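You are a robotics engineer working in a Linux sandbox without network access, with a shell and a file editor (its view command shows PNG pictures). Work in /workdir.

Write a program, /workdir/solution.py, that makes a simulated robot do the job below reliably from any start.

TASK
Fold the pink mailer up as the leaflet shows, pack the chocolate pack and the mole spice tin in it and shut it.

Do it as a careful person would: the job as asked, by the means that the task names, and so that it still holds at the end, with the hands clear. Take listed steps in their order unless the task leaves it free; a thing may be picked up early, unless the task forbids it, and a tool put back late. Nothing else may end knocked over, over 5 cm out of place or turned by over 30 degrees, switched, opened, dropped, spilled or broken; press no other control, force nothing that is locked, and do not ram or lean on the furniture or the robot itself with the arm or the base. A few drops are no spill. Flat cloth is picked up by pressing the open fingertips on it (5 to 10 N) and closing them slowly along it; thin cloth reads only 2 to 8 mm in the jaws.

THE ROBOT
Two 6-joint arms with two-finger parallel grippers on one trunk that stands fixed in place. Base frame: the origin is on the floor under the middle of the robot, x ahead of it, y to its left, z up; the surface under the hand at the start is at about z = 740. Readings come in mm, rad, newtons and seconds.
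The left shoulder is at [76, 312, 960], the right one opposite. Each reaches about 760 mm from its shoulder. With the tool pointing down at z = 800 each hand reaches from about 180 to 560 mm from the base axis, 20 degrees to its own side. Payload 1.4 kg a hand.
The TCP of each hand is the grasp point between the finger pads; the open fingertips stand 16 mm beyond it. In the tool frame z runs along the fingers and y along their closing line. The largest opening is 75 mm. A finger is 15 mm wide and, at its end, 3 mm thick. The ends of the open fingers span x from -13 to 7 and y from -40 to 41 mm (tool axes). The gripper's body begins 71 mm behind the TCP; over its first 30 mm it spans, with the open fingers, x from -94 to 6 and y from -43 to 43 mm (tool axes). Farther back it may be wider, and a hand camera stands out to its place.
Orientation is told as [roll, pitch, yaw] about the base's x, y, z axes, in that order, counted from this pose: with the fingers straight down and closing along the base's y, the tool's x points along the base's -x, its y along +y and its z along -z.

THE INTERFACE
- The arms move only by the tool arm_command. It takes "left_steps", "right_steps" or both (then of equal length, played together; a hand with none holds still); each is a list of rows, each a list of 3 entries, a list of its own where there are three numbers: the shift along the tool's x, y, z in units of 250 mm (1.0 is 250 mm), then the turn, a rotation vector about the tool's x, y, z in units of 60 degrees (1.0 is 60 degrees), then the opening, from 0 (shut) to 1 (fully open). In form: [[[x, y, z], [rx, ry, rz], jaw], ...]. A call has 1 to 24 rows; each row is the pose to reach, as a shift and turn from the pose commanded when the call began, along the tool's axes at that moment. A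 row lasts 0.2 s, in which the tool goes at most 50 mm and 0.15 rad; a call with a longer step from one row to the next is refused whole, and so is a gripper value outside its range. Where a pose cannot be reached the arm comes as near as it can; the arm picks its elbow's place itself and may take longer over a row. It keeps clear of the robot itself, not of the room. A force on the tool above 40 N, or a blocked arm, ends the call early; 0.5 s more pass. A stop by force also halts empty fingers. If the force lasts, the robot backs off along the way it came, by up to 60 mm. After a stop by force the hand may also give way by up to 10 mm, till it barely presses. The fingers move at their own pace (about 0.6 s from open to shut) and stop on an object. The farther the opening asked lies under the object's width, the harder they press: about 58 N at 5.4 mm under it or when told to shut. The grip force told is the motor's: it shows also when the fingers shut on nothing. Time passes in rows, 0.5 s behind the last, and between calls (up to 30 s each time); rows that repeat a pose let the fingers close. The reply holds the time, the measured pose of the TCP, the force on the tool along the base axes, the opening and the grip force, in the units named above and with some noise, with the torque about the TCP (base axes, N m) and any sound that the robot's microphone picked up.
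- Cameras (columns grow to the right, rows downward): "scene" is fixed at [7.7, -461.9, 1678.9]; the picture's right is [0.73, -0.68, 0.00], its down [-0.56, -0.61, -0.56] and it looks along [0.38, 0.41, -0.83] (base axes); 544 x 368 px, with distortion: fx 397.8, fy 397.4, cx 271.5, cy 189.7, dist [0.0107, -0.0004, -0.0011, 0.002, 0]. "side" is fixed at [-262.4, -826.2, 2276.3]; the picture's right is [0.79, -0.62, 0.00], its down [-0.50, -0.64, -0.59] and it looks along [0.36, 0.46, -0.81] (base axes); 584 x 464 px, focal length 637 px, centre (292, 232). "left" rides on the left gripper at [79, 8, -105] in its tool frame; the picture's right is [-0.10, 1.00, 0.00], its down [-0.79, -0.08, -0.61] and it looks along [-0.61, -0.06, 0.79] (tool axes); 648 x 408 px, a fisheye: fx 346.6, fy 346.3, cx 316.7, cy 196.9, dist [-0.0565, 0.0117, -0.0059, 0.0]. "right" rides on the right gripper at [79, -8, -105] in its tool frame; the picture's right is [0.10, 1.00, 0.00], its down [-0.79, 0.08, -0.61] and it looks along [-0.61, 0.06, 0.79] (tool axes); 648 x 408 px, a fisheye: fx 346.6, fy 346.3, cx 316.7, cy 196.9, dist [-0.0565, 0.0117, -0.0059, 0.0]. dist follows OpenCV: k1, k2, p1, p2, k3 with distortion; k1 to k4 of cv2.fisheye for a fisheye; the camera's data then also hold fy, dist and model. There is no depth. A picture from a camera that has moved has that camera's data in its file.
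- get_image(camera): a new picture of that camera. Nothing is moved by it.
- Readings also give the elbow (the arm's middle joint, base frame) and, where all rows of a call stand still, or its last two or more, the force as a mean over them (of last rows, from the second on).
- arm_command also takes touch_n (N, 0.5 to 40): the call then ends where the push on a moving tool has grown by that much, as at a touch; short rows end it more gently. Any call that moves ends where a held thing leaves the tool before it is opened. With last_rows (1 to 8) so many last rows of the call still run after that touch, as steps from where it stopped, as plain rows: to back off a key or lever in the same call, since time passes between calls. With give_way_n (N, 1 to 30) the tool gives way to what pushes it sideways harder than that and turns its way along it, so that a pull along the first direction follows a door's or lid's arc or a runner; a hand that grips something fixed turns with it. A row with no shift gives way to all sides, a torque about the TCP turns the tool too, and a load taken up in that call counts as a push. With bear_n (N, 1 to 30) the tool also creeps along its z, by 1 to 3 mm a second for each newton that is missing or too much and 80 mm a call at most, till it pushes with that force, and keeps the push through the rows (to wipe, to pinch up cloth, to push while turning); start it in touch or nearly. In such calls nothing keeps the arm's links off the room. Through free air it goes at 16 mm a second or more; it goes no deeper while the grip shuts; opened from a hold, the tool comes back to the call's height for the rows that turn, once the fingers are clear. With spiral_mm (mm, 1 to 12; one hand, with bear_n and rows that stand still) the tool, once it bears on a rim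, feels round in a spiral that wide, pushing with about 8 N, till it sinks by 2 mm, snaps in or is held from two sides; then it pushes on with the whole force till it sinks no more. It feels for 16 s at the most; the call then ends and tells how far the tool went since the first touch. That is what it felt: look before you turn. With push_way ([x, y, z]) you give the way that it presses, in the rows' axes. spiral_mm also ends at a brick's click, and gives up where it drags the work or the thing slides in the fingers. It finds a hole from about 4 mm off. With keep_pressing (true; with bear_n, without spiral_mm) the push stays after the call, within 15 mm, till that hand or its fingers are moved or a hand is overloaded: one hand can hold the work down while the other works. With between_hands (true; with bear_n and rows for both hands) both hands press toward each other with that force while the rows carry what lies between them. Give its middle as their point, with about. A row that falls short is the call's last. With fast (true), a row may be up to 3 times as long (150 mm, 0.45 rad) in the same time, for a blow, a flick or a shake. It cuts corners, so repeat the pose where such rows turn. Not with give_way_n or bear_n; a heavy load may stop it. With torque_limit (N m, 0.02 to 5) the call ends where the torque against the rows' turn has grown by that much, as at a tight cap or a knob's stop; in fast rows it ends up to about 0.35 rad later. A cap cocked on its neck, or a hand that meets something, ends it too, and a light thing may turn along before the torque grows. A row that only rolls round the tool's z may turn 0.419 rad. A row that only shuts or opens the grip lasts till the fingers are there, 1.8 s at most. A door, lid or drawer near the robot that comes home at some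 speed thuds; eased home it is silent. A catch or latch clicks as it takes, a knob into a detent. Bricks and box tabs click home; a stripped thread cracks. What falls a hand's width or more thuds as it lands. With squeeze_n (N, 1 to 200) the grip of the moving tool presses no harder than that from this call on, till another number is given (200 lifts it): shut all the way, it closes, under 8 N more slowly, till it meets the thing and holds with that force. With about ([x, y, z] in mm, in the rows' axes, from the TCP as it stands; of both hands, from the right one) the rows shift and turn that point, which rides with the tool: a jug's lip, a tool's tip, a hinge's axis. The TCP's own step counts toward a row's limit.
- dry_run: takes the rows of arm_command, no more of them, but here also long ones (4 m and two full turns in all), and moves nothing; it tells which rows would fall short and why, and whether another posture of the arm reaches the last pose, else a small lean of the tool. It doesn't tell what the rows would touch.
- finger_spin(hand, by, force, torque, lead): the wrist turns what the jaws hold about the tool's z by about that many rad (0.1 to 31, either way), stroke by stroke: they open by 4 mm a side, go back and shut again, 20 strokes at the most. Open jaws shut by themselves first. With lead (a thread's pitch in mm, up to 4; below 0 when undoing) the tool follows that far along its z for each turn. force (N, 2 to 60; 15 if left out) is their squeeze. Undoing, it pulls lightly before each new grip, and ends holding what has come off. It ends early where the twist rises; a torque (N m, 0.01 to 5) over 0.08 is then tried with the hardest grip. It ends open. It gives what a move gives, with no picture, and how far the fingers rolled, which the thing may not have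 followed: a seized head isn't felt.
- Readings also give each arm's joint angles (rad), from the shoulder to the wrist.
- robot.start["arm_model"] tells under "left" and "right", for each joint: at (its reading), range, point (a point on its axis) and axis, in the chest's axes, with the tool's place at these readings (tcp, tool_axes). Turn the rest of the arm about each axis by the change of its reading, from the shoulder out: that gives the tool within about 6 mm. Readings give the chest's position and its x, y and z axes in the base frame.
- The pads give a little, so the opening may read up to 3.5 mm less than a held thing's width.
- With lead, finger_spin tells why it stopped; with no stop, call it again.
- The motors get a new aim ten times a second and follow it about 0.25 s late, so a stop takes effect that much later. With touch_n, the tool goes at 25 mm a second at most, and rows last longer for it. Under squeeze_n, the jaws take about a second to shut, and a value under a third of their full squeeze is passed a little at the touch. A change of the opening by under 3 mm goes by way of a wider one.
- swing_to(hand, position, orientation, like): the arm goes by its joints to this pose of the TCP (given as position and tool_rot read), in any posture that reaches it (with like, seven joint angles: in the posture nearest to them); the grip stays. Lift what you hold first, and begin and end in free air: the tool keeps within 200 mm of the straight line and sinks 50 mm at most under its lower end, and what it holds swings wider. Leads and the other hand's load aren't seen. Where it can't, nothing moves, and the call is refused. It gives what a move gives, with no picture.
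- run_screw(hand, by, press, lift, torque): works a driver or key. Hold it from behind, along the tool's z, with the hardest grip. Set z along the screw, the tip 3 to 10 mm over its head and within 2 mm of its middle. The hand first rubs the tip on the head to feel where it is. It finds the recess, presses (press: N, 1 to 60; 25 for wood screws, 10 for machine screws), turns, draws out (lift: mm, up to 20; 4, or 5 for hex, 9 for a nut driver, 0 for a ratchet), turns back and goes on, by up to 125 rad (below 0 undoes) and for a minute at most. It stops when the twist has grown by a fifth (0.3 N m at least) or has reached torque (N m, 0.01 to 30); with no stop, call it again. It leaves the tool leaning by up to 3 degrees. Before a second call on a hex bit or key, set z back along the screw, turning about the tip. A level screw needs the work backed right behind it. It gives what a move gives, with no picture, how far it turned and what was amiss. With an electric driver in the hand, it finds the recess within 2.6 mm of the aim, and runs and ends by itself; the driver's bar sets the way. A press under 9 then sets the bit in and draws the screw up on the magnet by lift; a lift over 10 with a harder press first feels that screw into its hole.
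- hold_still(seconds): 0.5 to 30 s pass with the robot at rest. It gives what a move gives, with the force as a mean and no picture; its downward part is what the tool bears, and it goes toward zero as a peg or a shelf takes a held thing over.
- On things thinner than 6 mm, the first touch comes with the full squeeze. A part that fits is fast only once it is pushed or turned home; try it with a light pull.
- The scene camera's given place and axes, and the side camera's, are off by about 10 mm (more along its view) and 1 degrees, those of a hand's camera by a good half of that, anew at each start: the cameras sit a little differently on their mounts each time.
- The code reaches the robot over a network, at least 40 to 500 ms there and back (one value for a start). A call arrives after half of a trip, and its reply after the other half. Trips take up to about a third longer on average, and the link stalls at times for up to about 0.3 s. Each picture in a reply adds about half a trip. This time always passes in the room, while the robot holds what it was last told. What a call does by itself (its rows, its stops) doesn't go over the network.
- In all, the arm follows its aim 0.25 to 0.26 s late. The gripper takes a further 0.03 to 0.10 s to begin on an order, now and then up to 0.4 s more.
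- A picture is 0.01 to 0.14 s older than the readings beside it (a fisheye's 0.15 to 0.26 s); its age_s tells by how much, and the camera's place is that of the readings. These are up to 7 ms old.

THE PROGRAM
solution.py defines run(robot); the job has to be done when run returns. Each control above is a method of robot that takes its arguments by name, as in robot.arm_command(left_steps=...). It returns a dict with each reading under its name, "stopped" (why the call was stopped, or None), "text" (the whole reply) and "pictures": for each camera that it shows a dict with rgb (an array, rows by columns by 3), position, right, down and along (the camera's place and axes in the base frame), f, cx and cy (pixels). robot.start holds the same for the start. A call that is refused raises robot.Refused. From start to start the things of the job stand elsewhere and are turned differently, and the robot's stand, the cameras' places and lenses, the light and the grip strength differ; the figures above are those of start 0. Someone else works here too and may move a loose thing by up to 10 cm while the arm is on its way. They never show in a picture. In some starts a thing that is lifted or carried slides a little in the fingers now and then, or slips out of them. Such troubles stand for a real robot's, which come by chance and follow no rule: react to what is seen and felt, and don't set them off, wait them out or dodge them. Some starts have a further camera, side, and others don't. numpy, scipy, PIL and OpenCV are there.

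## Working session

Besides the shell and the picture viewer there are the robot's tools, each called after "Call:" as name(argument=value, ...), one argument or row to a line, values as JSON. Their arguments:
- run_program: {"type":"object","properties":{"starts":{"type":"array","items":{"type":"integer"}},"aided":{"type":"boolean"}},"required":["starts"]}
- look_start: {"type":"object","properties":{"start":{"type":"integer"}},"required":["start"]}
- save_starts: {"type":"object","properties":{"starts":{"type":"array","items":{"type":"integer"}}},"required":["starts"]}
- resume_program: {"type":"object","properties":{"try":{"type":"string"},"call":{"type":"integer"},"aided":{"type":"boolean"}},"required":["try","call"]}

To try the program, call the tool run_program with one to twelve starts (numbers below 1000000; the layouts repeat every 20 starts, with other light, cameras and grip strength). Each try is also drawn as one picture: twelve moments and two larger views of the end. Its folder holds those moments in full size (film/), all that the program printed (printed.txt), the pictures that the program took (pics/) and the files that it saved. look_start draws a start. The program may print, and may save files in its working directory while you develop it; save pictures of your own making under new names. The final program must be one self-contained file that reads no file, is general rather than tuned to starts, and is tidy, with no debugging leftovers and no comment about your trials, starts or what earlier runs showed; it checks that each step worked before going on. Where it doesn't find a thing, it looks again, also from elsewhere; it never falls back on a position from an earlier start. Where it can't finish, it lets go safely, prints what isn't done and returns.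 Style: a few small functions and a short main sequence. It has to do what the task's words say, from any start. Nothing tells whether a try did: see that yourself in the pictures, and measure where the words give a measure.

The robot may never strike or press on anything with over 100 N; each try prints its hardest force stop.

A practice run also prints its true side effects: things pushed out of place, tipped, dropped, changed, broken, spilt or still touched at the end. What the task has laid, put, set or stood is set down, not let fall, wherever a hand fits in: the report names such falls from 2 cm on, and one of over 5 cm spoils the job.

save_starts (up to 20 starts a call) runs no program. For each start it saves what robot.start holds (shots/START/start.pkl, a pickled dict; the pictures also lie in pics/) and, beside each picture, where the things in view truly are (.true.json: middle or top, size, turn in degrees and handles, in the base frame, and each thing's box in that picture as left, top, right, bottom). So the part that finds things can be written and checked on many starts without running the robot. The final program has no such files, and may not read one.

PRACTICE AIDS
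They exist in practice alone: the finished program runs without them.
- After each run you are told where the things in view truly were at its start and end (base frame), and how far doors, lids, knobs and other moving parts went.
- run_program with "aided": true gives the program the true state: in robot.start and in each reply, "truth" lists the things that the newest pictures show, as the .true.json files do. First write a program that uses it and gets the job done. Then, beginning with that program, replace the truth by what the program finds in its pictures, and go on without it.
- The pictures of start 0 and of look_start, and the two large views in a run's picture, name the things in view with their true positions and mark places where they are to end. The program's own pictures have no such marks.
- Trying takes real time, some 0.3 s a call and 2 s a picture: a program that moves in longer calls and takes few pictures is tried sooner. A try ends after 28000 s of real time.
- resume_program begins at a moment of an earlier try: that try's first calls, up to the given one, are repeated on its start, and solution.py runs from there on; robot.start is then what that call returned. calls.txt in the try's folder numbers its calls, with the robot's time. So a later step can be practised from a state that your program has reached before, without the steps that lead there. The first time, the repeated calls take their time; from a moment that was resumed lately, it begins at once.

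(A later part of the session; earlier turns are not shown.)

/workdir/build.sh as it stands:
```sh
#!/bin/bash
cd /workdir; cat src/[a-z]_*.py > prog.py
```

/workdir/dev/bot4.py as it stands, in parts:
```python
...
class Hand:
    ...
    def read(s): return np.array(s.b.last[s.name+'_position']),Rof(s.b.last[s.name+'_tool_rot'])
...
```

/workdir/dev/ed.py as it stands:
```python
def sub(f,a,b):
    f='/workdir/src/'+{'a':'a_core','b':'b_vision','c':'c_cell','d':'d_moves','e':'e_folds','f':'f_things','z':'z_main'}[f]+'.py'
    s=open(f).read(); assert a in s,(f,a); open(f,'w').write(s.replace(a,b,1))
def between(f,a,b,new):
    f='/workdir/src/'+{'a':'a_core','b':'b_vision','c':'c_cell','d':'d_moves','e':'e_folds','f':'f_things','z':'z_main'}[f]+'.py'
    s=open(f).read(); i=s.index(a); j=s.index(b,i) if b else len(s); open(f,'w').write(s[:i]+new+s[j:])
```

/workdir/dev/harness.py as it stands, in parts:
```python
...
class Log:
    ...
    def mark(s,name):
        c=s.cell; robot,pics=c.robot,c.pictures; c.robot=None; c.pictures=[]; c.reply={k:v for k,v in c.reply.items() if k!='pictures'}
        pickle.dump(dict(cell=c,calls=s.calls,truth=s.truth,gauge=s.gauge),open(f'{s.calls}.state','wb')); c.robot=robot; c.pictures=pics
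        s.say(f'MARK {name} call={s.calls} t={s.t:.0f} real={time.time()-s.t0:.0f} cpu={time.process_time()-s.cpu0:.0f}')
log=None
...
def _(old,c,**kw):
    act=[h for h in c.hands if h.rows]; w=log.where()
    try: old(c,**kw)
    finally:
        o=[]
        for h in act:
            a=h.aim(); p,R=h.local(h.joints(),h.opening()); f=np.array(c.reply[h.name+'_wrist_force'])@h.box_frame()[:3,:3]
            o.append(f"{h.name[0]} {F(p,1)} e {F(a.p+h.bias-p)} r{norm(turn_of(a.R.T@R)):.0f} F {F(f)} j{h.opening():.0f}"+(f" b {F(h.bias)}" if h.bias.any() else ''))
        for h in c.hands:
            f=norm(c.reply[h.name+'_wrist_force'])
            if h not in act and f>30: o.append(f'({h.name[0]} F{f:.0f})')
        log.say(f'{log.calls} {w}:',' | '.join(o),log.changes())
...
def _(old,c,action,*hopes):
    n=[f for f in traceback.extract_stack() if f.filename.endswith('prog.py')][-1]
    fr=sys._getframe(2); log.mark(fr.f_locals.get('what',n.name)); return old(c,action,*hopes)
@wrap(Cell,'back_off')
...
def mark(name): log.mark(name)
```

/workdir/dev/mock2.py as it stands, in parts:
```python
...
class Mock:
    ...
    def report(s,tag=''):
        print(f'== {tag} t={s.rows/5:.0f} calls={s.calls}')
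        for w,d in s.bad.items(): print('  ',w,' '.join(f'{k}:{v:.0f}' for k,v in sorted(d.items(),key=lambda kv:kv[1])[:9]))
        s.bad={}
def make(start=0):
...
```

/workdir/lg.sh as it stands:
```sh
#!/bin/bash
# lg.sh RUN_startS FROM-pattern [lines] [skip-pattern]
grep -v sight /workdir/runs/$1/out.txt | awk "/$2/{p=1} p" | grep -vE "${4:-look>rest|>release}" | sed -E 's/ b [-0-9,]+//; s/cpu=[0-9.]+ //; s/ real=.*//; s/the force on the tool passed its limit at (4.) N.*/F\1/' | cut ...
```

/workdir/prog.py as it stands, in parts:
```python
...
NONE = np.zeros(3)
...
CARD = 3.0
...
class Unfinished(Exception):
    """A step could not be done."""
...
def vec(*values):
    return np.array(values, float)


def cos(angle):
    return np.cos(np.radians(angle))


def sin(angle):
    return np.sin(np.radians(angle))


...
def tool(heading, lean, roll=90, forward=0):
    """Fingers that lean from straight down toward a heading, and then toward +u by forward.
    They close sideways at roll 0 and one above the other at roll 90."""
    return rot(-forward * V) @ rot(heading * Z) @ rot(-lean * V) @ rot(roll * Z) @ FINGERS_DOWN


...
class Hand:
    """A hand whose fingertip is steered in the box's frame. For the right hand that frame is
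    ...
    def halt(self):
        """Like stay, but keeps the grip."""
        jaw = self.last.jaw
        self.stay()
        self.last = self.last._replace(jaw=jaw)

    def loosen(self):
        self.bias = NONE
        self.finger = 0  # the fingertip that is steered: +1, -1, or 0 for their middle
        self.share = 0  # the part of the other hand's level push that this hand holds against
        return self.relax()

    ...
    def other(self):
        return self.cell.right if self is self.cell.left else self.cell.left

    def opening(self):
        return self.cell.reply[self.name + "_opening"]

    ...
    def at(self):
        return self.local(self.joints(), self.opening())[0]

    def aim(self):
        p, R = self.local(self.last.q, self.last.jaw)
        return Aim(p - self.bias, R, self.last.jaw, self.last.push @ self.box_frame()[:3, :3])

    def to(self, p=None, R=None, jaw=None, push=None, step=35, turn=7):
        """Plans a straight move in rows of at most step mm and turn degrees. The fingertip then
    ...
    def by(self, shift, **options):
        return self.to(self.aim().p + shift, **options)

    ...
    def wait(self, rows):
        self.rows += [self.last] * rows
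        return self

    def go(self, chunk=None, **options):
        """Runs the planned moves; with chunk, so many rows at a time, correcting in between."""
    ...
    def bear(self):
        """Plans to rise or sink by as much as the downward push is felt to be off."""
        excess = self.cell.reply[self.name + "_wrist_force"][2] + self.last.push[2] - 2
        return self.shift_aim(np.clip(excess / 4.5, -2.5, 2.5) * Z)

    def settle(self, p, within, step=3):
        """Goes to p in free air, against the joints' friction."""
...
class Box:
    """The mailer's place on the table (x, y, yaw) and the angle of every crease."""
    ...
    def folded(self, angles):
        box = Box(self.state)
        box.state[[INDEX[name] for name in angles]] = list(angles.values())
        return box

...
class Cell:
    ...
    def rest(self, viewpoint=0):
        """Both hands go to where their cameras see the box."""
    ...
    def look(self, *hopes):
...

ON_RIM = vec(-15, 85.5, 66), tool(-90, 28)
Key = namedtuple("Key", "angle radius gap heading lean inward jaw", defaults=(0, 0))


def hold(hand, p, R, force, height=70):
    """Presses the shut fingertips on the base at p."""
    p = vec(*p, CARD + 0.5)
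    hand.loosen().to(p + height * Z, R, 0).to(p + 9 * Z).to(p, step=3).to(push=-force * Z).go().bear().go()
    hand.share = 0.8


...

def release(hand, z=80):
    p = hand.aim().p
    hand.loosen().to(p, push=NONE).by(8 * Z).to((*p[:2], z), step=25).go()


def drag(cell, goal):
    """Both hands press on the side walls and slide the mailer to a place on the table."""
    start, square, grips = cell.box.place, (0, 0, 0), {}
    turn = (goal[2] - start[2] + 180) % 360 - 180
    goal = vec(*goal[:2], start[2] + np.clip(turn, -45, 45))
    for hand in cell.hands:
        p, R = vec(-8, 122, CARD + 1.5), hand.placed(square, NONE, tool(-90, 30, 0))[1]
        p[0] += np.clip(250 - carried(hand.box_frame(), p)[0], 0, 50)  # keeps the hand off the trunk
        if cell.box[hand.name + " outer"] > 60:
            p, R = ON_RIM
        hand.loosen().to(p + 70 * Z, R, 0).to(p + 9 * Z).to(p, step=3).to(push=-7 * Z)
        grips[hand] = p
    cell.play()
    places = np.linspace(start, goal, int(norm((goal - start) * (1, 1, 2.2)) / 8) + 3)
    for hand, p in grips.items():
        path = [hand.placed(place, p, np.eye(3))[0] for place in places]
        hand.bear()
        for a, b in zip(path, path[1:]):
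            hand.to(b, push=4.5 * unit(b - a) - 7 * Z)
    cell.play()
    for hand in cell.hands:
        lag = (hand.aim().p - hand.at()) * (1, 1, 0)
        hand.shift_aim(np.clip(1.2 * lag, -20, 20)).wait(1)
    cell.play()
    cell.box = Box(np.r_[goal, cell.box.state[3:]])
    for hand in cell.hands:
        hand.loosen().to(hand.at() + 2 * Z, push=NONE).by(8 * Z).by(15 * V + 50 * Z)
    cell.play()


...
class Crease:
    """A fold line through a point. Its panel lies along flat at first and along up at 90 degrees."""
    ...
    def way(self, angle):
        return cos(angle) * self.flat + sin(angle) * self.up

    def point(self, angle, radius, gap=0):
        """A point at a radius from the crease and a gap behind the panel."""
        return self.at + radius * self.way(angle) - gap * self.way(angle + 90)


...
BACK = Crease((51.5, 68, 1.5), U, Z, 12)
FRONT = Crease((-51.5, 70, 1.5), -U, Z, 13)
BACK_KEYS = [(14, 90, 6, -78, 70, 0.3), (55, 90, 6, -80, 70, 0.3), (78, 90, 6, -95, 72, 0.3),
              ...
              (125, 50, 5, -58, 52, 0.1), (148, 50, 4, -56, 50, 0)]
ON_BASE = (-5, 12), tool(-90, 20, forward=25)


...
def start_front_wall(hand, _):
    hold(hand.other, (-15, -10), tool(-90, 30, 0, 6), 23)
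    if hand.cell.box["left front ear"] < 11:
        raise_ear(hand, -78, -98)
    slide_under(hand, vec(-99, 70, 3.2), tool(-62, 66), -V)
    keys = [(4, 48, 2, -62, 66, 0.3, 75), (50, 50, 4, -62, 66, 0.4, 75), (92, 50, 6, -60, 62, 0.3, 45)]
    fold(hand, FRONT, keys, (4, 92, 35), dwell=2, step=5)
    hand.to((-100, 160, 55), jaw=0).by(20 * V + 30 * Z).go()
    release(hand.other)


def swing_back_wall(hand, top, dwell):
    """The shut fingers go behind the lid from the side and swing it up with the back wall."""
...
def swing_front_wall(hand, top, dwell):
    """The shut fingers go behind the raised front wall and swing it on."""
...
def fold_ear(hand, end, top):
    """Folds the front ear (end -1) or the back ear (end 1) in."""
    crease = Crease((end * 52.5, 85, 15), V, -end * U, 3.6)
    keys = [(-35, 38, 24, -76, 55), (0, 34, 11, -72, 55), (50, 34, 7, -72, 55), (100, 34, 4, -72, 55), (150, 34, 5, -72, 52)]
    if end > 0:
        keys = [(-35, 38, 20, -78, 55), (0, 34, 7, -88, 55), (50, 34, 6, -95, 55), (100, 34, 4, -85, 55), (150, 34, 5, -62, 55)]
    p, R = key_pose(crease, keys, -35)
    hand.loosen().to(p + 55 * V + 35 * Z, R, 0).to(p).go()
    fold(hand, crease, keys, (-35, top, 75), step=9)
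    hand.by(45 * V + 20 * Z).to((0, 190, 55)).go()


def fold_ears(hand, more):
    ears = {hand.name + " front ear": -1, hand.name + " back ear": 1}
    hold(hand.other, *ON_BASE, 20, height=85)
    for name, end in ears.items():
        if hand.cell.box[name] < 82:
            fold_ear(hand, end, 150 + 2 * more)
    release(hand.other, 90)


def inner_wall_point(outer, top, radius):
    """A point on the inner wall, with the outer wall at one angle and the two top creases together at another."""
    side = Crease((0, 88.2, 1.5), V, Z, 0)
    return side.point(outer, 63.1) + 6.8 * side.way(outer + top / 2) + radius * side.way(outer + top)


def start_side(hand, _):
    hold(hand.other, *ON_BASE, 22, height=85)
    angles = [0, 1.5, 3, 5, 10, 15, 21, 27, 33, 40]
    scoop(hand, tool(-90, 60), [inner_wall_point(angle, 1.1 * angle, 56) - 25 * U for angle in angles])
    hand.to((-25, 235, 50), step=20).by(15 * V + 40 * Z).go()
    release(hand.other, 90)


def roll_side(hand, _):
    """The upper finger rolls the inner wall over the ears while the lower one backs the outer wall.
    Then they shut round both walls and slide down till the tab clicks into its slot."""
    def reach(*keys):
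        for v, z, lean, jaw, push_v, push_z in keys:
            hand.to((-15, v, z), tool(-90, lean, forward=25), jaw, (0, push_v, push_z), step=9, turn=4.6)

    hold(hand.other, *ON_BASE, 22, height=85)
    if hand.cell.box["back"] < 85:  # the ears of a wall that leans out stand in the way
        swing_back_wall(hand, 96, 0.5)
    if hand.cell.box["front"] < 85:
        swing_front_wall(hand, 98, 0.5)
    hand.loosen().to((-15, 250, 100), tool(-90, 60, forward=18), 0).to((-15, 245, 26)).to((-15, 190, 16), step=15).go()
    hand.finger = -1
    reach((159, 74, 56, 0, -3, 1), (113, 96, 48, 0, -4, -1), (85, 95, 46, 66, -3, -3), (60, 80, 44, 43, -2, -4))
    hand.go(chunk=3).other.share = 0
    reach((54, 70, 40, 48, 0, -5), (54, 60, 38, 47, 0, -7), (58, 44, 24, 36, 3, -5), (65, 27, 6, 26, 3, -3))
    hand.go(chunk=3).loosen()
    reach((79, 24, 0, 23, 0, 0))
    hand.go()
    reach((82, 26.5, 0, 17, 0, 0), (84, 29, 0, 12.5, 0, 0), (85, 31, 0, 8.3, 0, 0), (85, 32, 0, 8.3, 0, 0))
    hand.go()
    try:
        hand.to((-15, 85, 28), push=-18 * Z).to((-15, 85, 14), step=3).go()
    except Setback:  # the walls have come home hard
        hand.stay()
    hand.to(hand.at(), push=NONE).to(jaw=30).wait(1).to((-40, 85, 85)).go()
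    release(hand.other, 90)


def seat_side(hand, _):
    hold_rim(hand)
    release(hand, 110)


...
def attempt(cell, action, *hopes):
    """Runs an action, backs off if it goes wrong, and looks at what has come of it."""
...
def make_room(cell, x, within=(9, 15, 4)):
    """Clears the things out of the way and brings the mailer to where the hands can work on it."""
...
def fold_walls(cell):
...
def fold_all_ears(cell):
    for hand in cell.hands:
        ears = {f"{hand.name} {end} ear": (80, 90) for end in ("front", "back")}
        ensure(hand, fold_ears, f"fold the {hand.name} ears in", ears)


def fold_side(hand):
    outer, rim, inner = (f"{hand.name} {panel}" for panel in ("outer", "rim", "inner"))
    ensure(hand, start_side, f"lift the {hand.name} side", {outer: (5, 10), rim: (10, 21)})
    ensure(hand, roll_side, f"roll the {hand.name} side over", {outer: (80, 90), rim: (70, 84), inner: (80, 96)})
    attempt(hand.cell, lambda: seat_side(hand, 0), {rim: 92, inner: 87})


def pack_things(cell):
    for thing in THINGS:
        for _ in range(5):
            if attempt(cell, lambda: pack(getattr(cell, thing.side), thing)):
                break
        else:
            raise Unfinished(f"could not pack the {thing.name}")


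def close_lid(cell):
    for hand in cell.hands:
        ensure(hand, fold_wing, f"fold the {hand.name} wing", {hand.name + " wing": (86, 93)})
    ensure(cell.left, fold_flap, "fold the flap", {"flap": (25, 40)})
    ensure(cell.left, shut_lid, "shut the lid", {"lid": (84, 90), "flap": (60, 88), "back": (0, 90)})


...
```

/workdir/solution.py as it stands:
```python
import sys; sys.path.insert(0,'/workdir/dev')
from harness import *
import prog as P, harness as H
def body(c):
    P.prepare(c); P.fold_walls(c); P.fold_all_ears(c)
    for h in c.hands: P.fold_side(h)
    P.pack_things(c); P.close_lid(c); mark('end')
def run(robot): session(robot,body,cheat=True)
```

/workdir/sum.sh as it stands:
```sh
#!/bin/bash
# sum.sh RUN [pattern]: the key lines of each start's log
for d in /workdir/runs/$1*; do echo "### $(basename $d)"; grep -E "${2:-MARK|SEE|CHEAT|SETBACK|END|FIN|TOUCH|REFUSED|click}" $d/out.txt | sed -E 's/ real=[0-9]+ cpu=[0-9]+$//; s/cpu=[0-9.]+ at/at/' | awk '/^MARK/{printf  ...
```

View /tmp/m.png

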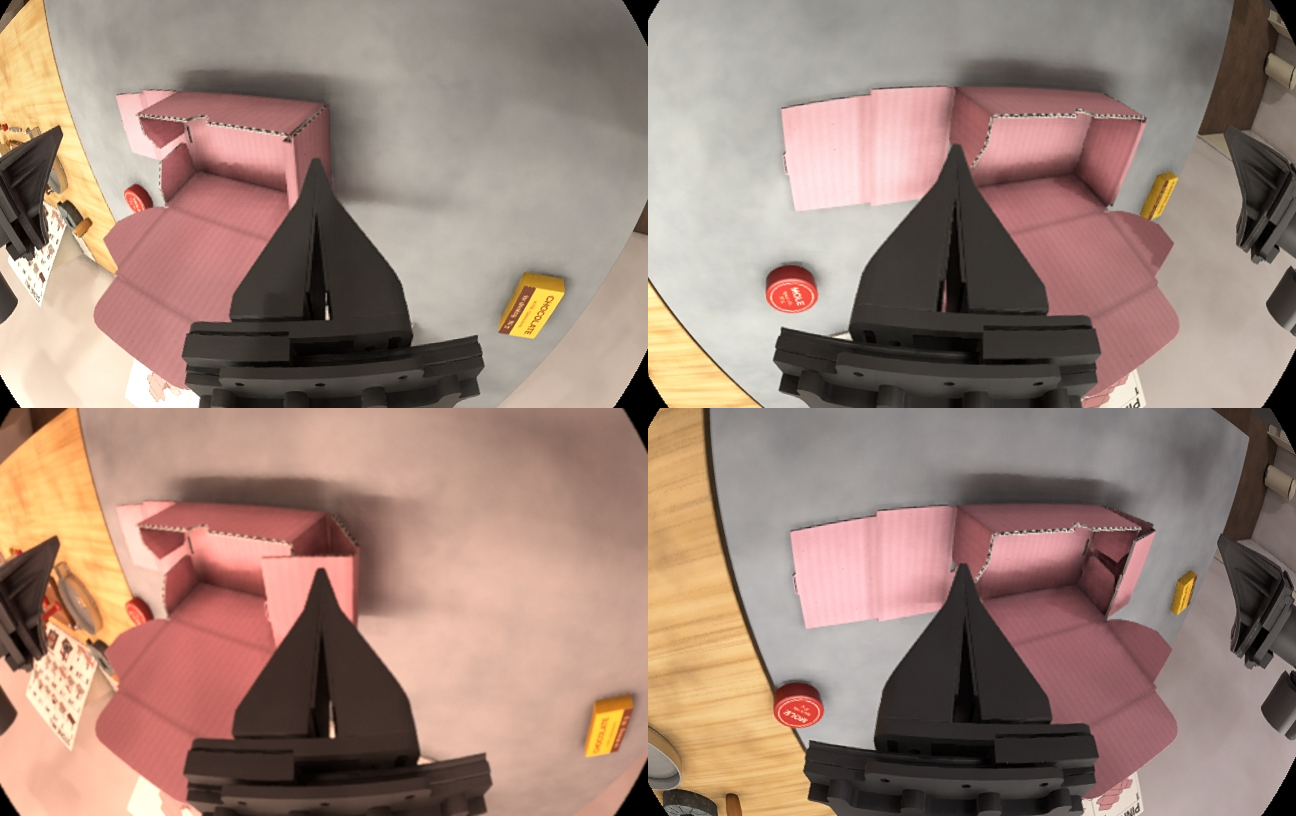

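```bash
cd /workdir; ./sum.sh 069 'SETBACK' 150 | grep -v drag | head -24; ./lg.sh 069_start7 'MARK fold the front wall up' 24; ./lg.sh 069_start7 'MARK fold the left ears' 32
```

```text
### 069_start1
SETBACK stopped in row 7 (left hand): the force on the tool passed its limit at 40 N (the readings are from after the stop); the commanded pose is now
### 069_start12
SETBACK stopped in row 7 (right hand): the force on the tool passed its limit at 40 N (the readings are from after the stop); the commanded pose is no
### 069_start15
### 069_start2
SETBACK stopped in row 7 (right hand): the force on the tool passed its limit at 40 N (the readings are from after the stop); the commanded pose is no
SETBACK stopped in row 3 (right hand): the force on the tool passed its limit at 40 N (the readings are from after the stop); the commanded pose is no
### 069_start7
SETBACK stopped in row 2 (right hand): the force on the tool passed its limit at 40 N (the readings are from after the stop); the commanded pose is no
SETBACK stopped in row 7 (right hand): the force on the tool passed its limit at 40 N (the readings are from after the stop); the commanded pose is no
SETBACK stopped in row 7 (right hand): the force on the tool passed its limit at 40 N (the readings are from after the stop); the commanded pose is no
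SETBACK stopped in row 7 (right hand): the force on the tool passed its limit at 40 N (the readings are from after the stop); the commanded pose is no
### 069_start9
SETBACK stopped in row 2 (right hand): the force on the tool passed its limit at 40 N (the readings are from after the stop); the commanded pose is no
MARK fold the front wall up call=175 t=312
176 fold_front_wall>hold: r 18.1,-6.8,0.0 e 1,-3,3 r1 F -2,5,25 j0 BW=78 lid=0 box=0,0,0
177 fold_front_wall>hold: r 18.1,-6.9,0.0 e 1,-3,4 r1 F -2,5,25 j0 
178 fold_front_wall>swing_front_wall: l -100.0,69.2,25.7 e 3,1,0 r1 F -1,3,3 j0 FW=56 LFE=22
179 swing_front_wall>fold: l -89.4,69.1,37.8 e 1,1,0 r1 F -1,0,-3 j0 FW=66 LFE=25
180 swing_front_wall>fold: l -71.7,73.5,46.4 e -5,-4,1 r1 F -3,-1,-5 j0 FW=82 LFE=22
181 swing_front_wall>fold: l -56.2,75.9,48.6 e -6,-6,4 r3 F -4,-1,-3 j0 FW=96 LFE=17 box=0,1,0
182 swing_front_wall>fold: l -47.3,73.4,49.7 e 0,-3,3 r1 F -9,4,0 j0 FW=105 LFE=15 LOW=-2 LWT=2 ROW=1
183 swing_front_wall>fold: l -36.5,68.6,48.5 e 5,1,-1 r1 F -10,3,4 j0 FW=117 LFE=14 LOW=-5 LWT=4 RFE=0 box=1,1,0/t1
  EXTRA ['stopped in row 2 (right hand): F40
184 swing_front_wall>fold: l -36.7,67.6,47.3 e 19,2,-9 r4 F 1,0,-0 j0 FW=115 LFE=3 LOW=0 LWT=1 ROW=0 box=3,3,-1
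SETBACK stopped in row 2 (right hand): F40
185 attempt>back_off: l -78.0,144.6,127.9 e -2,0,2 r1 F 0,0,-2 j0 FW=63 LFE=9 box=5,7,-5
186 attempt>back_off: r 5.4,58.5,123.8 e 5,-1,6 r3 F -1,0,-2 j0 box=2,5,-5
  SEE q=0.89 at 434.1,4.7,-7.3 err 0.3,-0.7,-0.4 FW=63 BW=76 lid=2(+2) LFE=9 LBE=-6 LLW=10 RBE=-10
MARK make_room call=191 t=340
192 attempt>drag: l -9.0,122.3,3.9 e 1,0,1 r0 F 0,1,8 j0 | r -9.5,124.2,3.7 e 1,-2,1 r1 F -3,2,7 j0 box=0,1,0
193 attempt>drag: l -16.0,116.2,3.8 e -7,-1,0 r2 F 5,4,9 j0 | r 6.7,131.2,3.9 e 1,-4,0 r1 F -5,1,6 j0 b 0,0,-1 box=4,-4,3
194 attempt>drag: l -21.8,114.8,3.7 e -9,-1,1 r2 F 5,3,6 j0 | r 8.5,129.2,3.6 e 1,-8,0 r2 F -6,3,9 j0 b 2,-5,-1 box=3,-5,5
195 attempt>drag: l -6.5,138.4,61.3 e 0,-2,2 r1 F 1,-1,-3 j0 | r -9.1,138.8,62.7 e 1,1,1 r1 F 0,-2,-1 j0 box=2,-1,-2
  SEE q=0.87 at 436.8,-0.5,-1.9 err 1.1,0.1,0.0 FW=63 BW=76 lid=2(+2) LFE=9 LBE=-6 LLW=10 RBE=-10
MARK fold the front wall up call=198 t=354
199 fold_front_wall>hold: r 16.1,-6.9,0.1 e 3,-3,3 r1 F -3,5,26 j0 box=-1,0,-0
200 fold_front_wall>hold: r 16.1,-6.9,0.1 e 3,-3,4 r1 F -4,5,24 j0 
MARK fold the left ears in call=223 t=404
224 fold_ears>hold: r -8.5,11.6,0.3 e 4,0,3 r1 F -4,6,25 j0 BW=77 box=-1,0,0
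225 fold_ears>hold: r -8.4,11.7,0.6 e 3,0,4 r1 F -2,4,23 j0 
226 fold_ears>fold_ear: l -94.6,102.6,16.4 e 1,0,-1 r1 F -1,4,3 j0 FW=91 LFE=-15
227 fold_ear>fold: l -69.1,117.4,15.4 e -3,0,-0 r1 F 0,0,2 j0 FW=90 LFE=2
228 fold_ear>fold: l -49.3,119.9,16.0 e -2,0,-1 r0 F -3,-1,2 j0 LFE=22
229 fold_ear>fold: l -35.0,113.6,16.3 e 1,1,-1 r0 F -3,2,2 j0 LFE=43
230 fold_ear>fold: l -25.4,99.4,17.0 e 3,2,-2 r1 F -3,2,3 j0 FW=89 LFE=67
231 fold_ear>fold: l -22.5,81.9,16.7 e 4,3,-2 r2 F -2,3,1 j0 LFE=101
232 fold_ear>fold: l -29.5,67.6,12.8 e 8,2,2 r2 F 2,3,-0 j0 FW=83 LFE=132 box=0,0,0
233 fold_ear>fold: l -37.0,59.4,12.0 e 6,-1,3 r1 F 3,0,-2 j0 FW=82 LFE=154
234 fold_ear>fold: l -34.8,58.2,13.8 e 4,0,1 r1 F 1,0,-2 j0 LFE=152
 dwell LFE=151
236 fold_ear>fold: l -21.1,98.6,13.9 e 0,0,1 r0 F 3,-1,-3 j0 LFE=88
237 fold_ears>fold_ear: l -2.0,190.4,53.0 e 2,0,2 r1 F -2,-1,-2 j0 
238 fold_ears>fold_ear: l 88.6,103.4,16.9 e 2,1,-2 r1 F 1,0,2 j0 
239 fold_ear>fold: l 66.4,116.8,14.3 e 1,1,1 r1 F 1,0,-0 j0 LBE=-1
240 fold_ear>fold: l 48.7,118.9,15.5 e 0,1,-0 r0 F -3,-1,1 j0 BW=78 LBE=18
241 fold_ear>fold: l 30.7,112.0,14.0 e 2,2,1 r0 F 5,3,-3 j0 BW=81 LBE=46
242 fold_ear>fold: l 21.4,98.9,16.9 e 1,2,-2 r1 F 6,2,-2 j0 BW=79 LBE=71
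243 fold_ear>fold: l 18.9,82.5,18.5 e -1,2,-3 r1 F 4,3,-3 j0 BW=77 LBE=98
244 fold_ear>fold: l 24.6,69.6,18.0 e -3,0,-3 r0 F 1,1,-1 j0 BW=72 LBE=125
245 fold_ear>fold: l 38.6,61.3,15.3 e -7,-3,-0 r2 F 1,0,-2 j0 BW=62 LBE=155
246 fold_ear>fold: l 36.8,60.4,15.7 e -6,-2,-1 r2 F 1,0,-2 j0 LBE=154
 dwell 
248 fold_ear>fold: l 20.9,98.3,15.3 e 0,0,-0 r0 F -4,-1,2 j0 BW=68 LBE=90
249 fold_ears>fold_ear: l 0.4,188.6,54.9 e 0,1,0 r0 F 0,0,-1 j0 
  SEE q=0.81 at 410.2,0.5,0.2 err 0.5,0.6,0.1 FW=82 BW=67 lid=3(+3) TF=-3(-2) LFE=90(+2) LBE=89 LLW=9(-2) RFE=-21 RBE=-9
MARK fold the right ears in call=253 t=454
254 fold_ears>hold: l -8.3,13.6,0.6 e 3,-2,3 r1 F -6,5,26 j0 box=0,-1,-0
255 fold_ears>hold: l -8.3,13.5,0.6 e 3,-2,4 r1 F -5,6,26 j0 
  EXTRA ['stopped in row 7 (right hand): F40
```

```bash
cd /workdir; for s in 1 2 7 9 12 15; do echo "## $s"; ./lg.sh 069_start$s 'MARK lift the front wall' 45 | grep -E "SEE|swing_front" | head -9 | sed -E 's/^[0-9]+ [a-z_>]+: l //; s/ e .* j0//; s/SEE.*err//' | tr '\n' ';' | cut -c1-420; echo; done; ./lg.sh 069_start7 'MARK fold the right ears' 7 | cut -c1-150;  ./lg.sh 069_start12 'MARK fold the .* ears' 40 | grep -B2 -A2 EXTRA| cut -c1-150; tail -3 runs/069_start2/calls.txt | cut -c1-200; cat runs/065*/solution.py | head -20
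```

```text
## 1
   0.1,0.4,0.6 FW=53 BW=82 lid=2 LFE=13 LBE=-8 LLW=10 RBE=-11;-98.4,68.6,25.9 FW=58 LFE=22;-88.6,69.9,38.2 FW=68;-70.6,73.2,46.4 FW=84 LFE=21 box=1,0,-1;-55.9,75.3,47.8 FW=97 LFE=16 box=1,1,-1;-48.0,74.1,48.0 FW=105 LFE=15 LOW=-2 LWT=2 ROW=1 box=1,1,-1/t1;-37.7,69.2,47.3 FW=116 LFE=14 LOW=-5 LWT=4 RFE=0 box=1,2,-1/t1;-15.6,68.7,38.9 FW=139 LFE=-7 LOW=0 LWT=1 RFE=-7 ROW=0 box=1,2,-1;-12.4,66.5,33.5 FW=145 LFE=-22 RFE=

## 2
   1.0,0.3,0.2 FW=52 BW=81 lid=3(+2) LFE=14 LBE=-7 LLW=11 RBE=-10 RLW=2(+2) RIW=2(+2);-99.2,68.7,24.6 FW=56 LFE=25;-89.6,69.5,37.4 FW=66 LFE=26;-71.0,73.8,45.8 FW=83 LFE=23;-55.9,74.8,48.2 FW=98 LFE=17;-48.6,74.4,48.0 FW=105 LFE=16 LOW=-2 LWT=2 ROW=1 box=-1,1,-0/t1;-37.6,69.2,47.2 FW=116 LFE=15 LOW=-5 LWT=4 RFE=0 box=0,1,-1/t1;-15.8,71.3,36.5 FW=140 LFE=-9 LOW=0 LWT=1 RFE=-9 ROW=0 box=0,1,-1;-13.3,69.2,31.5 FW=146 LF

## 7
   0.2,-0.2,-0.1 FW=52 BW=81 lid=2(+2) LFE=15 LBE=-6 LLW=11 RBE=-10;-100.0,69.2,25.7 FW=56 LFE=22;-89.4,69.1,37.8 FW=66 LFE=25;-71.7,73.5,46.4 FW=82 LFE=22;-56.2,75.9,48.6 FW=96 LFE=17 box=0,1,0;-47.3,73.4,49.7 FW=105 LFE=15 LOW=-2 LWT=2 ROW=1;-36.5,68.6,48.5 FW=117 LFE=14 LOW=-5 LWT=4 RFE=0 box=1,1,0/t1;-36.7,67.6,47.3 FW=115 LFE=3 LOW=0 LWT=1 ROW=0 box=3,3,-1;   0.3,-0.7,-0.4 FW=63 BW=76 lid=2(+2) LFE=9 LBE=-6 LLW=

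## 9
   0.2,-0.6,-0.0 FW=52 BW=81 lid=3(+2) LFE=15 LBE=-6 LLW=10 RBE=-10;-98.9,69.2,26.5 FW=56 LFE=25;-88.9,70.2,38.2 FW=66 LFE=27;-71.7,72.2,44.7 FW=82 LFE=24;-56.3,75.5,48.5 FW=96 LFE=17 box=1,2,0;-48.7,73.9,48.2 FW=105 LFE=16 LOW=-2 LWT=2 ROW=1 box=1,2,0/t1;-38.4,68.9,48.2 FW=116 LOW=-6 LWT=5 RFE=0 ROW=2;-36.7,68.2,48.4 FW=115 LFE=3 LOW=0 LWT=1 ROW=0 box=3,4,-1;   0.8,-0.2,-0.4 FW=63 BW=76 lid=2(+2) LFE=9 LBE=-6 LLW=11

## 12
   0.1,-0.3,-0.2 FW=49 BW=82 lid=3(+2) TF=-2 LFE=15 LBE=-7 LLW=9 RBE=-10;-102.9,70.8,23.7 FW=52 LFE=21;-92.1,71.0,34.6 FW=62 LFE=27;-74.1,72.6,43.5 FW=79 LFE=25;-60.1,75.0,46.9 FW=93 LFE=18;-50.3,75.6,49.4 FW=103 LFE=15 LOW=-1 box=0,1,0;-40.1,70.0,49.7 FW=113 LOW=-5 LWT=4 ROW=1 box=1,1,0/t1;-18.4,70.6,40.2 FW=136 LFE=-1 LOW=0 LWT=1 RFE=-2 ROW=0 box=1,1,-1;-14.2,67.3,32.8 FW=145 LFE=-21 RFE=-21;

## 15
   0.8,-0.5,0.1 FW=52 BW=82 lid=2 LFE=14 LBE=-7 LLW=10 RBE=-10 RLW=3(+3);-101.1,70.5,25.1 FW=55 LFE=21;-89.7,71.0,37.0 FW=65 LFE=24;-71.3,73.4,45.1 FW=82;-56.3,75.3,47.3 FW=97 LFE=16;-49.1,74.0,48.4 FW=105 LFE=14 LOW=-2 LWT=2 ROW=1;-37.2,68.7,48.4 FW=117 LOW=-5 LWT=4 RFE=0 box=0,1,-0/t1;-16.5,71.3,37.0 FW=140 LFE=-10 LOW=0 LWT=1 RFE=-10 ROW=0 box=0,1,-0;-13.0,69.8,31.3 FW=148 LFE=-28 RFE=-28;

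MARK fold the right ears in call=253 t=454
254 fold_ears>hold: l -8.3,13.6,0.6 e 3,-2,3 r1 F -6,5,26 j0 box=0,-1,-0
255 fold_ears>hold: l -8.3,13.5,0.6 e 3,-2,4 r1 F -5,6,26 j0 
  EXTRA ['stopped in row 7 (right hand): F40
256 fold_ears>fold_ear: r -94.7,117.0,27.5 e 1,-15,-12 r1 F 0,-1,-2 j0 FW=83 box=1,-1,-0
SETBACK stopped in row 7 (right hand): F40
257 attempt>back_off: r -114.8,206.0,125.6 e -1,-1,4 r1 F 0,0,-1 j0 
231 fold_ears>hold: l -9.3,13.7,-0.4 e 4,-2,4 r1 F -3,3,23 j0 box=0,1,-0
232 fold_ears>hold: l -9.3,13.6,-0.4 e 4,-2,4 r1 F -4,3,23 j0 
  EXTRA ['stopped in row 7 (right hand): F40
233 fold_ears>fold_ear: r -92.9,115.7,22.5 e -1,-13,-8 r0 F 1,0,-1 j1 FW=82 RFE=-11 box=1,0,-0
SETBACK stopped in row 7 (right hand): F40
450 789.1 s arm_command
451 789.3 s get_image
452 789.5 s get_image
import sys; sys.path.insert(0,'/workdir/dev')
from fold import *
def body(b):
    L,R=b.L,b.R
    tuck(L); b.mark('tucked'); shut(L); lift(R,110); dwell(b,5); R.show('free'); b.mark('shut'); b.pic('right')
def run(robot): session(robot,body,'062_start0/rim')
```

```bash
cd /workdir; ./lg.sh 069_start7 'MARK fold the right ears' 40 | grep -E "fold_ear: r|SEE|MARK|fold: r" | cut -c1-150 | head -16; echo; ./lg.sh 069_start1 'MARK fold the left ears' 12 | grep -E "fold_ear|SEE|MARK"| cut -c1-150;echo;  for s in 1 9 15; do ./lg.sh 069_start$s 'MARK fold the right ears' 5 | grep -E "fold_ear: r"| cut -c1-150; done; grep -h "passed its limit" runs/069_start7/out.txt | head -3 | cut -c1-400
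```

```text
MARK fold the right ears in call=253 t=454
256 fold_ears>fold_ear: r -94.7,117.0,27.5 e 1,-15,-12 r1 F 0,-1,-2 j0 FW=83 box=1,-1,-0
  SEE q=0.83 at 411.3,0.4,0.0 err 0.5,0.6,-0.1 FW=83 BW=67 lid=2(+2) LFE=89 LBE=89 LLW=10 RFE=-21 RBE=-9
MARK fold the right ears in call=263 t=470
266 fold_ears>fold_ear: r -94.4,115.7,26.5 e 0,-13,-12 r0 F -2,-1,1 j0 FW=84 box=1,-1,0
  SEE q=0.83 at 413.4,0.0,-0.1 err 0.7,0.2,-0.2 FW=84 BW=67(-2) lid=3(+3) LFE=88 LBE=89 LLW=10 RFE=-21 RBE=-9
MARK fold the right ears in call=273 t=487
276 fold_ears>fold_ear: r -95.8,113.9,24.2 e 2,-12,-9 r0 F 1,-2,-3 j0 BW=69 LWT=0 box=1,0,0
  SEE q=0.84 at 414.2,0.3,-0.2 err 0.5,0.5,-0.3 FW=84 BW=67 lid=2(+2) LFE=89 LBE=89 LLW=11 RFE=-22 RBE=-9
MARK fold the right ears in call=283 t=504
286 fold_ears>fold_ear: r -109.7,102.3,20.4 e 16,0,-5 r4 F -6,8,7 j0 FW=81 RFE=-45 box=2,1,-1
287 fold_ear>fold: r -74.7,117.2,17.7 e 3,0,-3 r1 F -3,2,5 j0 FW=82 RFE=-1
288 fold_ear>fold: r -46.8,120.8,16.1 e -4,0,-1 r1 F -4,-1,3 j0 FW=87 RFE=24
289 fold_ear>fold: r -33.7,113.5,15.3 e 0,1,-0 r0 F -3,1,2 j0 RFE=44
290 fold_ear>fold: r -23.9,99.3,15.8 e 2,2,-1 r1 F -3,2,3 j0 RFE=69
291 fold_ear>fold: r -21.9,82.0,15.9 e 4,3,-1 r1 F 1,2,1 j0 RFE=104 box=2,0,-1

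MARK fold the left ears in call=209 t=410
210 fold_ears>hold: r -8.1,14.9,1.2 e 3,-3,2 r1 F -7,7,26 j0 FW=86 box=0,-1,-0
211 fold_ears>hold: r -8.0,14.9,1.2 e 3,-3,3 r1 F -5,6,24 j0 
212 fold_ears>fold_ear: l -95.0,102.9,15.5 e 1,-1,-1 r0 F 0,2,2 j0 
213 fold_ear>fold: l -69.4,118.2,14.3 e -2,-1,1 r1 F -1,-1,3 j0 LFE=4 box=0,0,-0
214 fold_ear>fold: l -49.0,121.0,16.4 e -2,-1,-1 r0 F -4,-1,2 j0 FW=87 LFE=23
215 fold_ear>fold: l -34.1,112.7,16.7 e 0,2,-2 r0 F -3,2,3 j0 FW=88 LFE=47
216 fold_ear>fold: l -24.5,98.5,17.1 e 2,3,-2 r1 F -3,1,3 j0 LFE=70
217 fold_ear>fold: l -22.9,82.1,16.5 e 5,3,-1 r1 F 0,3,2 j0 LFE=102
218 fold_ear>fold: l -28.2,67.5,13.7 e 7,2,1 r2 F 4,2,-4 j0 FW=81 LFE=132
219 fold_ear>fold: l -39.2,58.3,13.2 e 8,0,2 r1 F 3,1,-2 j0 FW=80 LFE=158
220 fold_ear>fold: l -34.0,57.4,14.3 e 3,1,1 r1 F 2,0,-3 j0 LFE=151

242 fold_ears>fold_ear: r -94.6,112.1,21.4 e 1,-10,-6 r0 F 0,-2,-3 j0 FW=85 BW=69 LWT=0 box=4,0,-1
271 fold_ears>fold_ear: r -107.6,101.6,20.4 e 14,1,-5 r4 F -7,8,8 j0 FW=81 BW=68 LOW=1 LWT=0 RFE=-44 box=4,3,1
250 fold_ears>fold_ear: r -100.5,103.7,16.8 e 7,-1,-2 r2 F -5,10,7 j0 FW=79 RFE=-20 box=4,3,-1
  EXTRA ['stopped in row 2 (right hand): the force on the tool passed its limit at 40 N (the readings are from after the stop); the commanded pose is now the measured one']
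SETBACK stopped in row 2 (right hand): the force on the tool passed its limit at 40 N (the readings are from after the stop); the commanded pose is now the measured one ['<lambda>', 'fold_front_wall', 'swing_front_wall', 'fold', 'go']
  EXTRA ['stopped in row 7 (right hand): the force on the tool passed its limit at 40 N (the readings are from after the stop); the commanded pose is now the measured one']
```

```bash
cd /workdir; cat > /tmp/e.py <<'E'
import sys; sys.path.insert(0,'/workdir/dev')
from ed import *
sub('d','''ON_RIM = vec(-15, 85.5, 66), tool(-90, 28)
''','''ON_BASE = vec(-5, 12, CARD + 0.5), tool(-90, 20, forward=25)
ON_RIM = vec(-20, 84.5, 66.5), tool(-90, 28, forward=28)
''')
between('d','def hold(hand','def release','''def hold(hand, p, R, force, height=85):
    """Presses the shut fingertips on the base at p."""
    p = vec(*p[:2], CARD + 0.5)
    hand.loosen().to(p + height * Z, R, 0).to(p + 9 * Z).to(p, step=3).to(push=-force * Z).go().bear().go()
    hand.share = 0.8


def hold_rim(hand):
    """Presses the shut fingertips on top of a side wall, which also seats it."""
    p, R = ON_RIM
    hand.loosen().to(p + 50 * V + 40 * Z, R, 0).to(p + 14 * Z).go()
    hand.settle(p + 7 * Z, (3, 0.8, 1.5)).to(p, step=3).to(push=-22 * Z).go().bear().go()
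    hand.share = 0.6


''')
sub('d','''        if cell.box[hand.name + " outer"] > 60:
            p, R = ON_RIM
        hand.loosen().to(p + 70 * Z, R, 0).to(p + 9 * Z).to(p, step=3).to(push=-7 * Z)
''','''        if cell.box[hand.name + " outer"] > 20:
            p, R = ON_RIM if cell.box[hand.name + " outer"] > 80 else ON_BASE
        hand.loosen().to((*p[:2], 90), R, 0).to(p + 9 * Z).to(p, step=3).to(push=-7 * Z)
''')
sub('d','.by(8 * Z).by(15 * V + 50 * Z)','.by(8 * Z).to((*hand.aim().p[:2], 90))')
sub('e','ON_BASE = (-5, 12), tool(-90, 20, forward=25)\n','')
s=open('/workdir/src/e_folds.py').read().replace(', height=85',''); open('/workdir/src/e_folds.py','w').write(s)
sub('e','''    hand.to((-100, 160, 55), jaw=0).by(20 * V + 30 * Z).go()
''','''    hand.to((-100, 165, 55), jaw=0).loosen().to((-60, 160, 70), tool(-90, 45))
    for gap in (-34, 18, -10):  # bends the ear back, or it would jam on the side wall
        hand.to(FRONT.point(50, 36, gap) + 50 * V, step=14).wait(2)
    hand.by(40 * V + 40 * Z).go()
''')
sub('e','[(-35, 38, 24, -76, 55), (0, 34, 11','[(-35, 46, 32, -76, 55), (0, 36, 13')
sub('e','hand.loosen().to(p + 55 * V + 35 * Z, R, 0).to(p).go()','hand.loosen().to(p + (5 * end, 55, 35), R, 0).to(p).go()')
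between('e','def roll_side','def seat_side','''def roll_side(hand):
    """The upper finger rolls the inner wall over the ears while the lower one backs the outer wall."""
    def reach(*keys):
        for v, z, lean, jaw, push_v, push_z in keys:
            hand.to((-15, v, z), tool(-90, lean, forward=25), jaw, (0, push_v, push_z), step=9, turn=4.6)
        hand.go(chunk=3)

    box, outer = hand.cell.box, hand.cell.box[hand.name + " outer"]
    hold(hand.other, *ON_BASE, 22)
    if box[hand.other.name + " outer"] < 80:  # the ears of a wall that leans out stand in the way
        swing_back_wall(hand, 88, 0.5)
        swing_front_wall(hand, 84, 0.5)
    if box[hand.name + " rim"] + box[hand.name + " inner"] < 75:
        hand.loosen().to((-15, 250, 100), tool(-90, 60, forward=18), 0).to((-15, 250, 20)).to((-15, 198, 9), step=15).go()
        hand.finger = -1
        reach((159, 74, 56, 0, -3, 1), (113, 96, 48, 0, -4, -1), (85, 95, 46, 66, -3, -3), (60, 80, 44, 43, -2, -4))
    else:  # it has been rolled before and has sprung open
        hand.loosen().finger = 1
        hand.to((-15, 200, 70), tool(-90, 56, forward=20), 75).to((-15, 185, 5)).to((-15, 135, 5), step=12).go()
        reach(*((*SIDE.point(angle, 44, 3)[1:], 56, 75, -6 * sin(angle), 6 * cos(angle)) for angle in (15, 40, 65, 90)))
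        hand.finger = -1
    hand.other.share = 0
    reach((54, 70, 40, 48, 0, -5), (54, 60, 38, 47, 0, -7), (58, 44, 24, 36, 3, -5), (65, 27, 6, 26, 3, -3))
    lock_side(hand)
    release(hand.other, 90)


def lock_side(hand):
    """The fingers shut round both walls and slide down, so that the tab clicks into its slot."""
    clicks = hand.cell.clicks
    hand.loosen().to((-15, 79, 24), tool(-90, 0, forward=25), 23, NONE, step=9).go()
    for v, z, jaw in ((82, 26.5, 17), (84, 29, 12.5), (85, 31, 8.3), (85, 32, 8.3)):
        hand.to((-15, v, z), jaw=jaw)
    hand.go(squeeze_n=200)
    hand.wait(3).go(squeeze_n=SQUEEZE)
    try:
        hand.to((-15, 85, 28), push=-14 * Z).to((-15, 85, 14), step=3).go()
    except Setback:  # the walls have come home hard
        hand.halt()
    hand.to(hand.at(), push=NONE).to(jaw=30).wait(1).to((-40, 85, 85)).go(squeeze_n=200)


SQUEEZE = 7


''')
sub('e','FRONT = Crease','SIDE = Crease((0, 88.2, 1.5), V, Z, 0)\nFRONT = Crease')
sub('e','''    side = Crease((0, 88.2, 1.5), V, Z, 0)
    return side.point(outer, 63.1) + 6.8 * side.way(outer + top / 2) + radius * side.way(outer + top)''','''    return SIDE.point(outer, 63.1) + 6.8 * SIDE.way(outer + top / 2) + radius * SIDE.way(outer + top)''')
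sub('e','def start_side(hand, _)','def start_side(hand)')
sub('e','def seat_side(hand, _)','def seat_side(hand)')
between('z','def fold_side','def pack_things','''def fold_side(hand):
    """Lifts a side, rolls it over and, if its tab was not heard to click, presses it home."""
    cell, clicks = hand.cell, hand.cell.clicks
    names = [f"{hand.name} {panel}" for panel in ("outer", "rim", "inner")]
    lifted, sprung, rolled = (dict(zip(names, angles)) for angles in ((10, 21, 2), (50, 52, 64), (90, 86, 94)))
    for _ in range(8):
        make_room(cell, 408)
        total = sum(cell.box[name] for name in names)
        if total < 20:
            attempt(cell, lambda: start_side(hand), lifted)
        elif total < 252:
            attempt(cell, lambda: roll_side(hand), rolled, sprung)
        elif cell.clicks == clicks:
            attempt(cell, lambda: seat_side(hand), rolled, sprung)
            clicks = None
        else:
            return
    raise Unfinished(f"could not roll the {hand.name} side over")


''')
E
python3 /tmp/e.py; ./build.sh
python3 - <<'E'
s=open('/workdir/dev/harness.py').read()
s=s.replace('''j{h.opening():.0f}"+''','''j{h.opening():.1f}"+(f" g{c.reply[h.name+'_gripper_force']:.0f}" if h.opening()>3 and c.reply[h.name+'_gripper_force']>2 else '')+''').replace('j{h.opening():.1f}"','j{h.opening():.{int(3<h.opening()<12)}f}"')
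s=s.replace("fr=sys._getframe(2); log.mark(fr.f_locals.get('what',n.name))","fr=sys._getframe(2); log.mark(fr.f_locals.get('what',action.__code__.co_names[0]))")
open('/workdir/dev/harness.py','w').write(s)
E
cat > dev/k.py <<'E'
import sys; sys.path.insert(0,'/workdir/dev')
from mock2 import *
import prog as P
Hand.level=property(lambda s:0.,lambda s,v:None); Hand.bear=lambda s:s.wait(1)
m,c=make(0); only=sys.argv[1:]
def do(name,f,after):
    if not only or name.split()[0] in only:
        c.rest()
        try: f()
        except Exception as e: traceback.print_exc(limit=-3)
    c.box=c.box.folded(after)
    if not only or name.split()[0] in only: c.look(); m.report(name)
def ensure(hand,step,what,goals,x=408,tries=4):
    c.box=Box(np.r_[x,0,0,c.box.state[3:]]); do(step.__name__+' '+hand.name[0],lambda:step(hand,0),{n:h for n,(_,h) in goals.items()})
P.ensure=ensure; P.attempt=lambda c,a,*h:None
def dr():
    do('drag',lambda:drag(c,c.box.place+(10,0,0)),{}); c.box=Box(np.r_[408,0,0,c.box.state[3:]])
P.fold_walls(c); P.fold_all_ears(c); c.box=c.box.folded({'back':84,'front':88,'left wing':12})
for h in c.hands:
    A=lambda *a:dict(zip([h.name+' '+n for n in('outer','rim','inner')],a))
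    do('start_side',lambda:start_side(h),A(10,21,2)); do('roll_side',lambda:roll_side(h),A(50,52,64)); dr(); do('roll_again',lambda:roll_side(h),A(90,88,92)); do('seat_side',lambda:seat_side(h),{}); dr()
c.box=c.box.folded({'left wing':0}); P.close_lid(c)
E
python3 dev/k.py start_front_wall fold_ears start_side roll_side roll_again seat_side drag fold_flap shut_lid 2>&1 | cut -c1-210
```

```text
== start_front_wall l t=52 calls=22
   fold_walls>start_front_wall>raise_ear lfing+/left inner:2
== fold_ears l t=103 calls=49
   fold_all_ears>fold_ears>hold rrail/right wing:1 rrail/lid:1
   fold_all_ears>fold_ears>fold_ear lrack/left wing:-4 lrail/left wing:-0 lfing-/left back ear:-0 lfing+/left back ear:-0 lfing+/left front ear:2 lcam/body:5
   fold_all_ears>fold_ears>release rrail/lid:1 rrail/right wing:2
== fold_ears r t=153 calls=76
   fold_all_ears>fold_ears>hold lrail/left wing:1 lrack/left front ear:2 lrail/left front ear:2 lrail/lid:2
   fold_all_ears>fold_ears>fold_ear rrack/right wing:-4 rrail/right wing:-0 rfing+/right back ear:-0 rfing-/right back ear:-0 rfing-/right front ear:2 rcam/body:5
   fold_all_ears>fold_ears>release lrack/left front ear:2 lrail/left front ear:2 lrail/left wing:2 lrail/lid:2
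== start_side t=180 calls=87
   start_side>hold rrack/right front ear:2 rrail/right front ear:2
   start_side>release rrack/right front ear:2 rrail/right front ear:2
== roll_side t=240 calls=124
   roll_side>hold rrack/right front ear:2 rrail/right front ear:2
   roll_side>swing_back_wall>fold lfing-/left wing:0 lfing+/left wing:1
   roll_side>swing_front_wall lrail/left inner:-1 lcam/body:4
   roll_side>swing_front_wall>fold lrail/left inner:0
   roll_side>reach lfing-/left inner:-1 lfing+/left inner:-0
   roll_side>lock_side lfing-/front:-7 lfing-/left front ear:-5 lfing+/left front ear:1
   roll_side>release rrack/right front ear:2 rrail/right front ear:2
== drag t=254 calls=130
   drag lrack/left inner:-8 lrail/left inner:-6 lrail/left wing:-3 lrail/lid:-1 lrack/left front ear:2 lrail/left front ear:2
== roll_again t=311 calls=164
   roll_side>hold rrack/right front ear:2 rrail/right front ear:2
   roll_side>swing_back_wall>fold lfing-/left wing:0 lfing+/left wing:1
   roll_side>swing_front_wall lcam/body:4
   roll_side>reach lfing+/left inner:-6 lfing-/left inner:-5 lfing+/left rim:-4 lfing+/left outer:1
   roll_side>lock_side lfing-/left inner:-11 lfing+/left inner:-10 lfing-/front:-7 lfing-/left front ear:-5 lfing+/left outer:-1 lfing+/left rim:1 lfing+/left front ear:1
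   roll_side>release rrack/right front ear:2 rrail/right front ear:2
== seat_side t=323 calls=171
== drag t=337 calls=177
== start_side t=363 calls=188
   start_side>hold lrack/left rim:-2 lrack/left inner:-2 lrail/left inner:-2 lrail/left rim:-2 lrack/left front ear:2 lrail/left front ear:2
   start_side>release lrack/left rim:-2 lrack/left inner:-2 lrail/left inner:-2 lrail/left rim:-2 lrack/left front ear:2 lrail/left front ear:2
== roll_side t=402 calls=212
   roll_side>hold lrack/left rim:-2 lrack/left inner:-2 lrail/left inner:-2 lrail/left rim:-2 lrack/left front ear:2 lrail/left front ear:2
   roll_side>reach rfing+/right inner:-1 rfing-/right inner:-1
   roll_side>lock_side rfing+/front:-7 rfing+/right front ear:-5 rfing-/right front ear:1
   roll_side>release lrack/left rim:-2 lrack/left inner:-2 lrail/left inner:-2 lrail/left rim:-2 lrack/left front ear:2 lrail/left front ear:2
== drag t=413 calls=218
   drag rrack/right inner:-8 rrail/right inner:-6 rrail/right wing:-2 rrail/lid:-1 rrack/right front ear:2 rrail/right front ear:2
== roll_again t=448 calls=239
   roll_side>hold lrack/left rim:-2 lrack/left inner:-2 lrail/left inner:-2 lrail/left rim:-2 lrack/left front ear:2 lrail/left front ear:2
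   roll_side>reach rfing+/right inner:-6 rfing-/right inner:-6 rfing-/right rim:-4 rfing-/right outer:1
   roll_side>lock_side rfing+/right inner:-11 rfing-/right inner:-10 rfing+/front:-7 rfing+/right front ear:-5 rfing-/right outer:-1 rfing-/right rim:1 rfing-/right front ear:1
   roll_side>release lrack/left rim:-2 lrack/left inner:-2 lrail/left inner:-2 lrail/left rim:-2 lrack/left front ear:2 lrail/left front ear:2
== seat_side t=460 calls=246
== drag t=470 calls=252
== fold_flap l t=502 calls=265
== shut_lid l t=540 calls=281
   close_lid>shut_lid lfing+/flap:-13 lfing+/lid:-6 lrack/flap:-3
```

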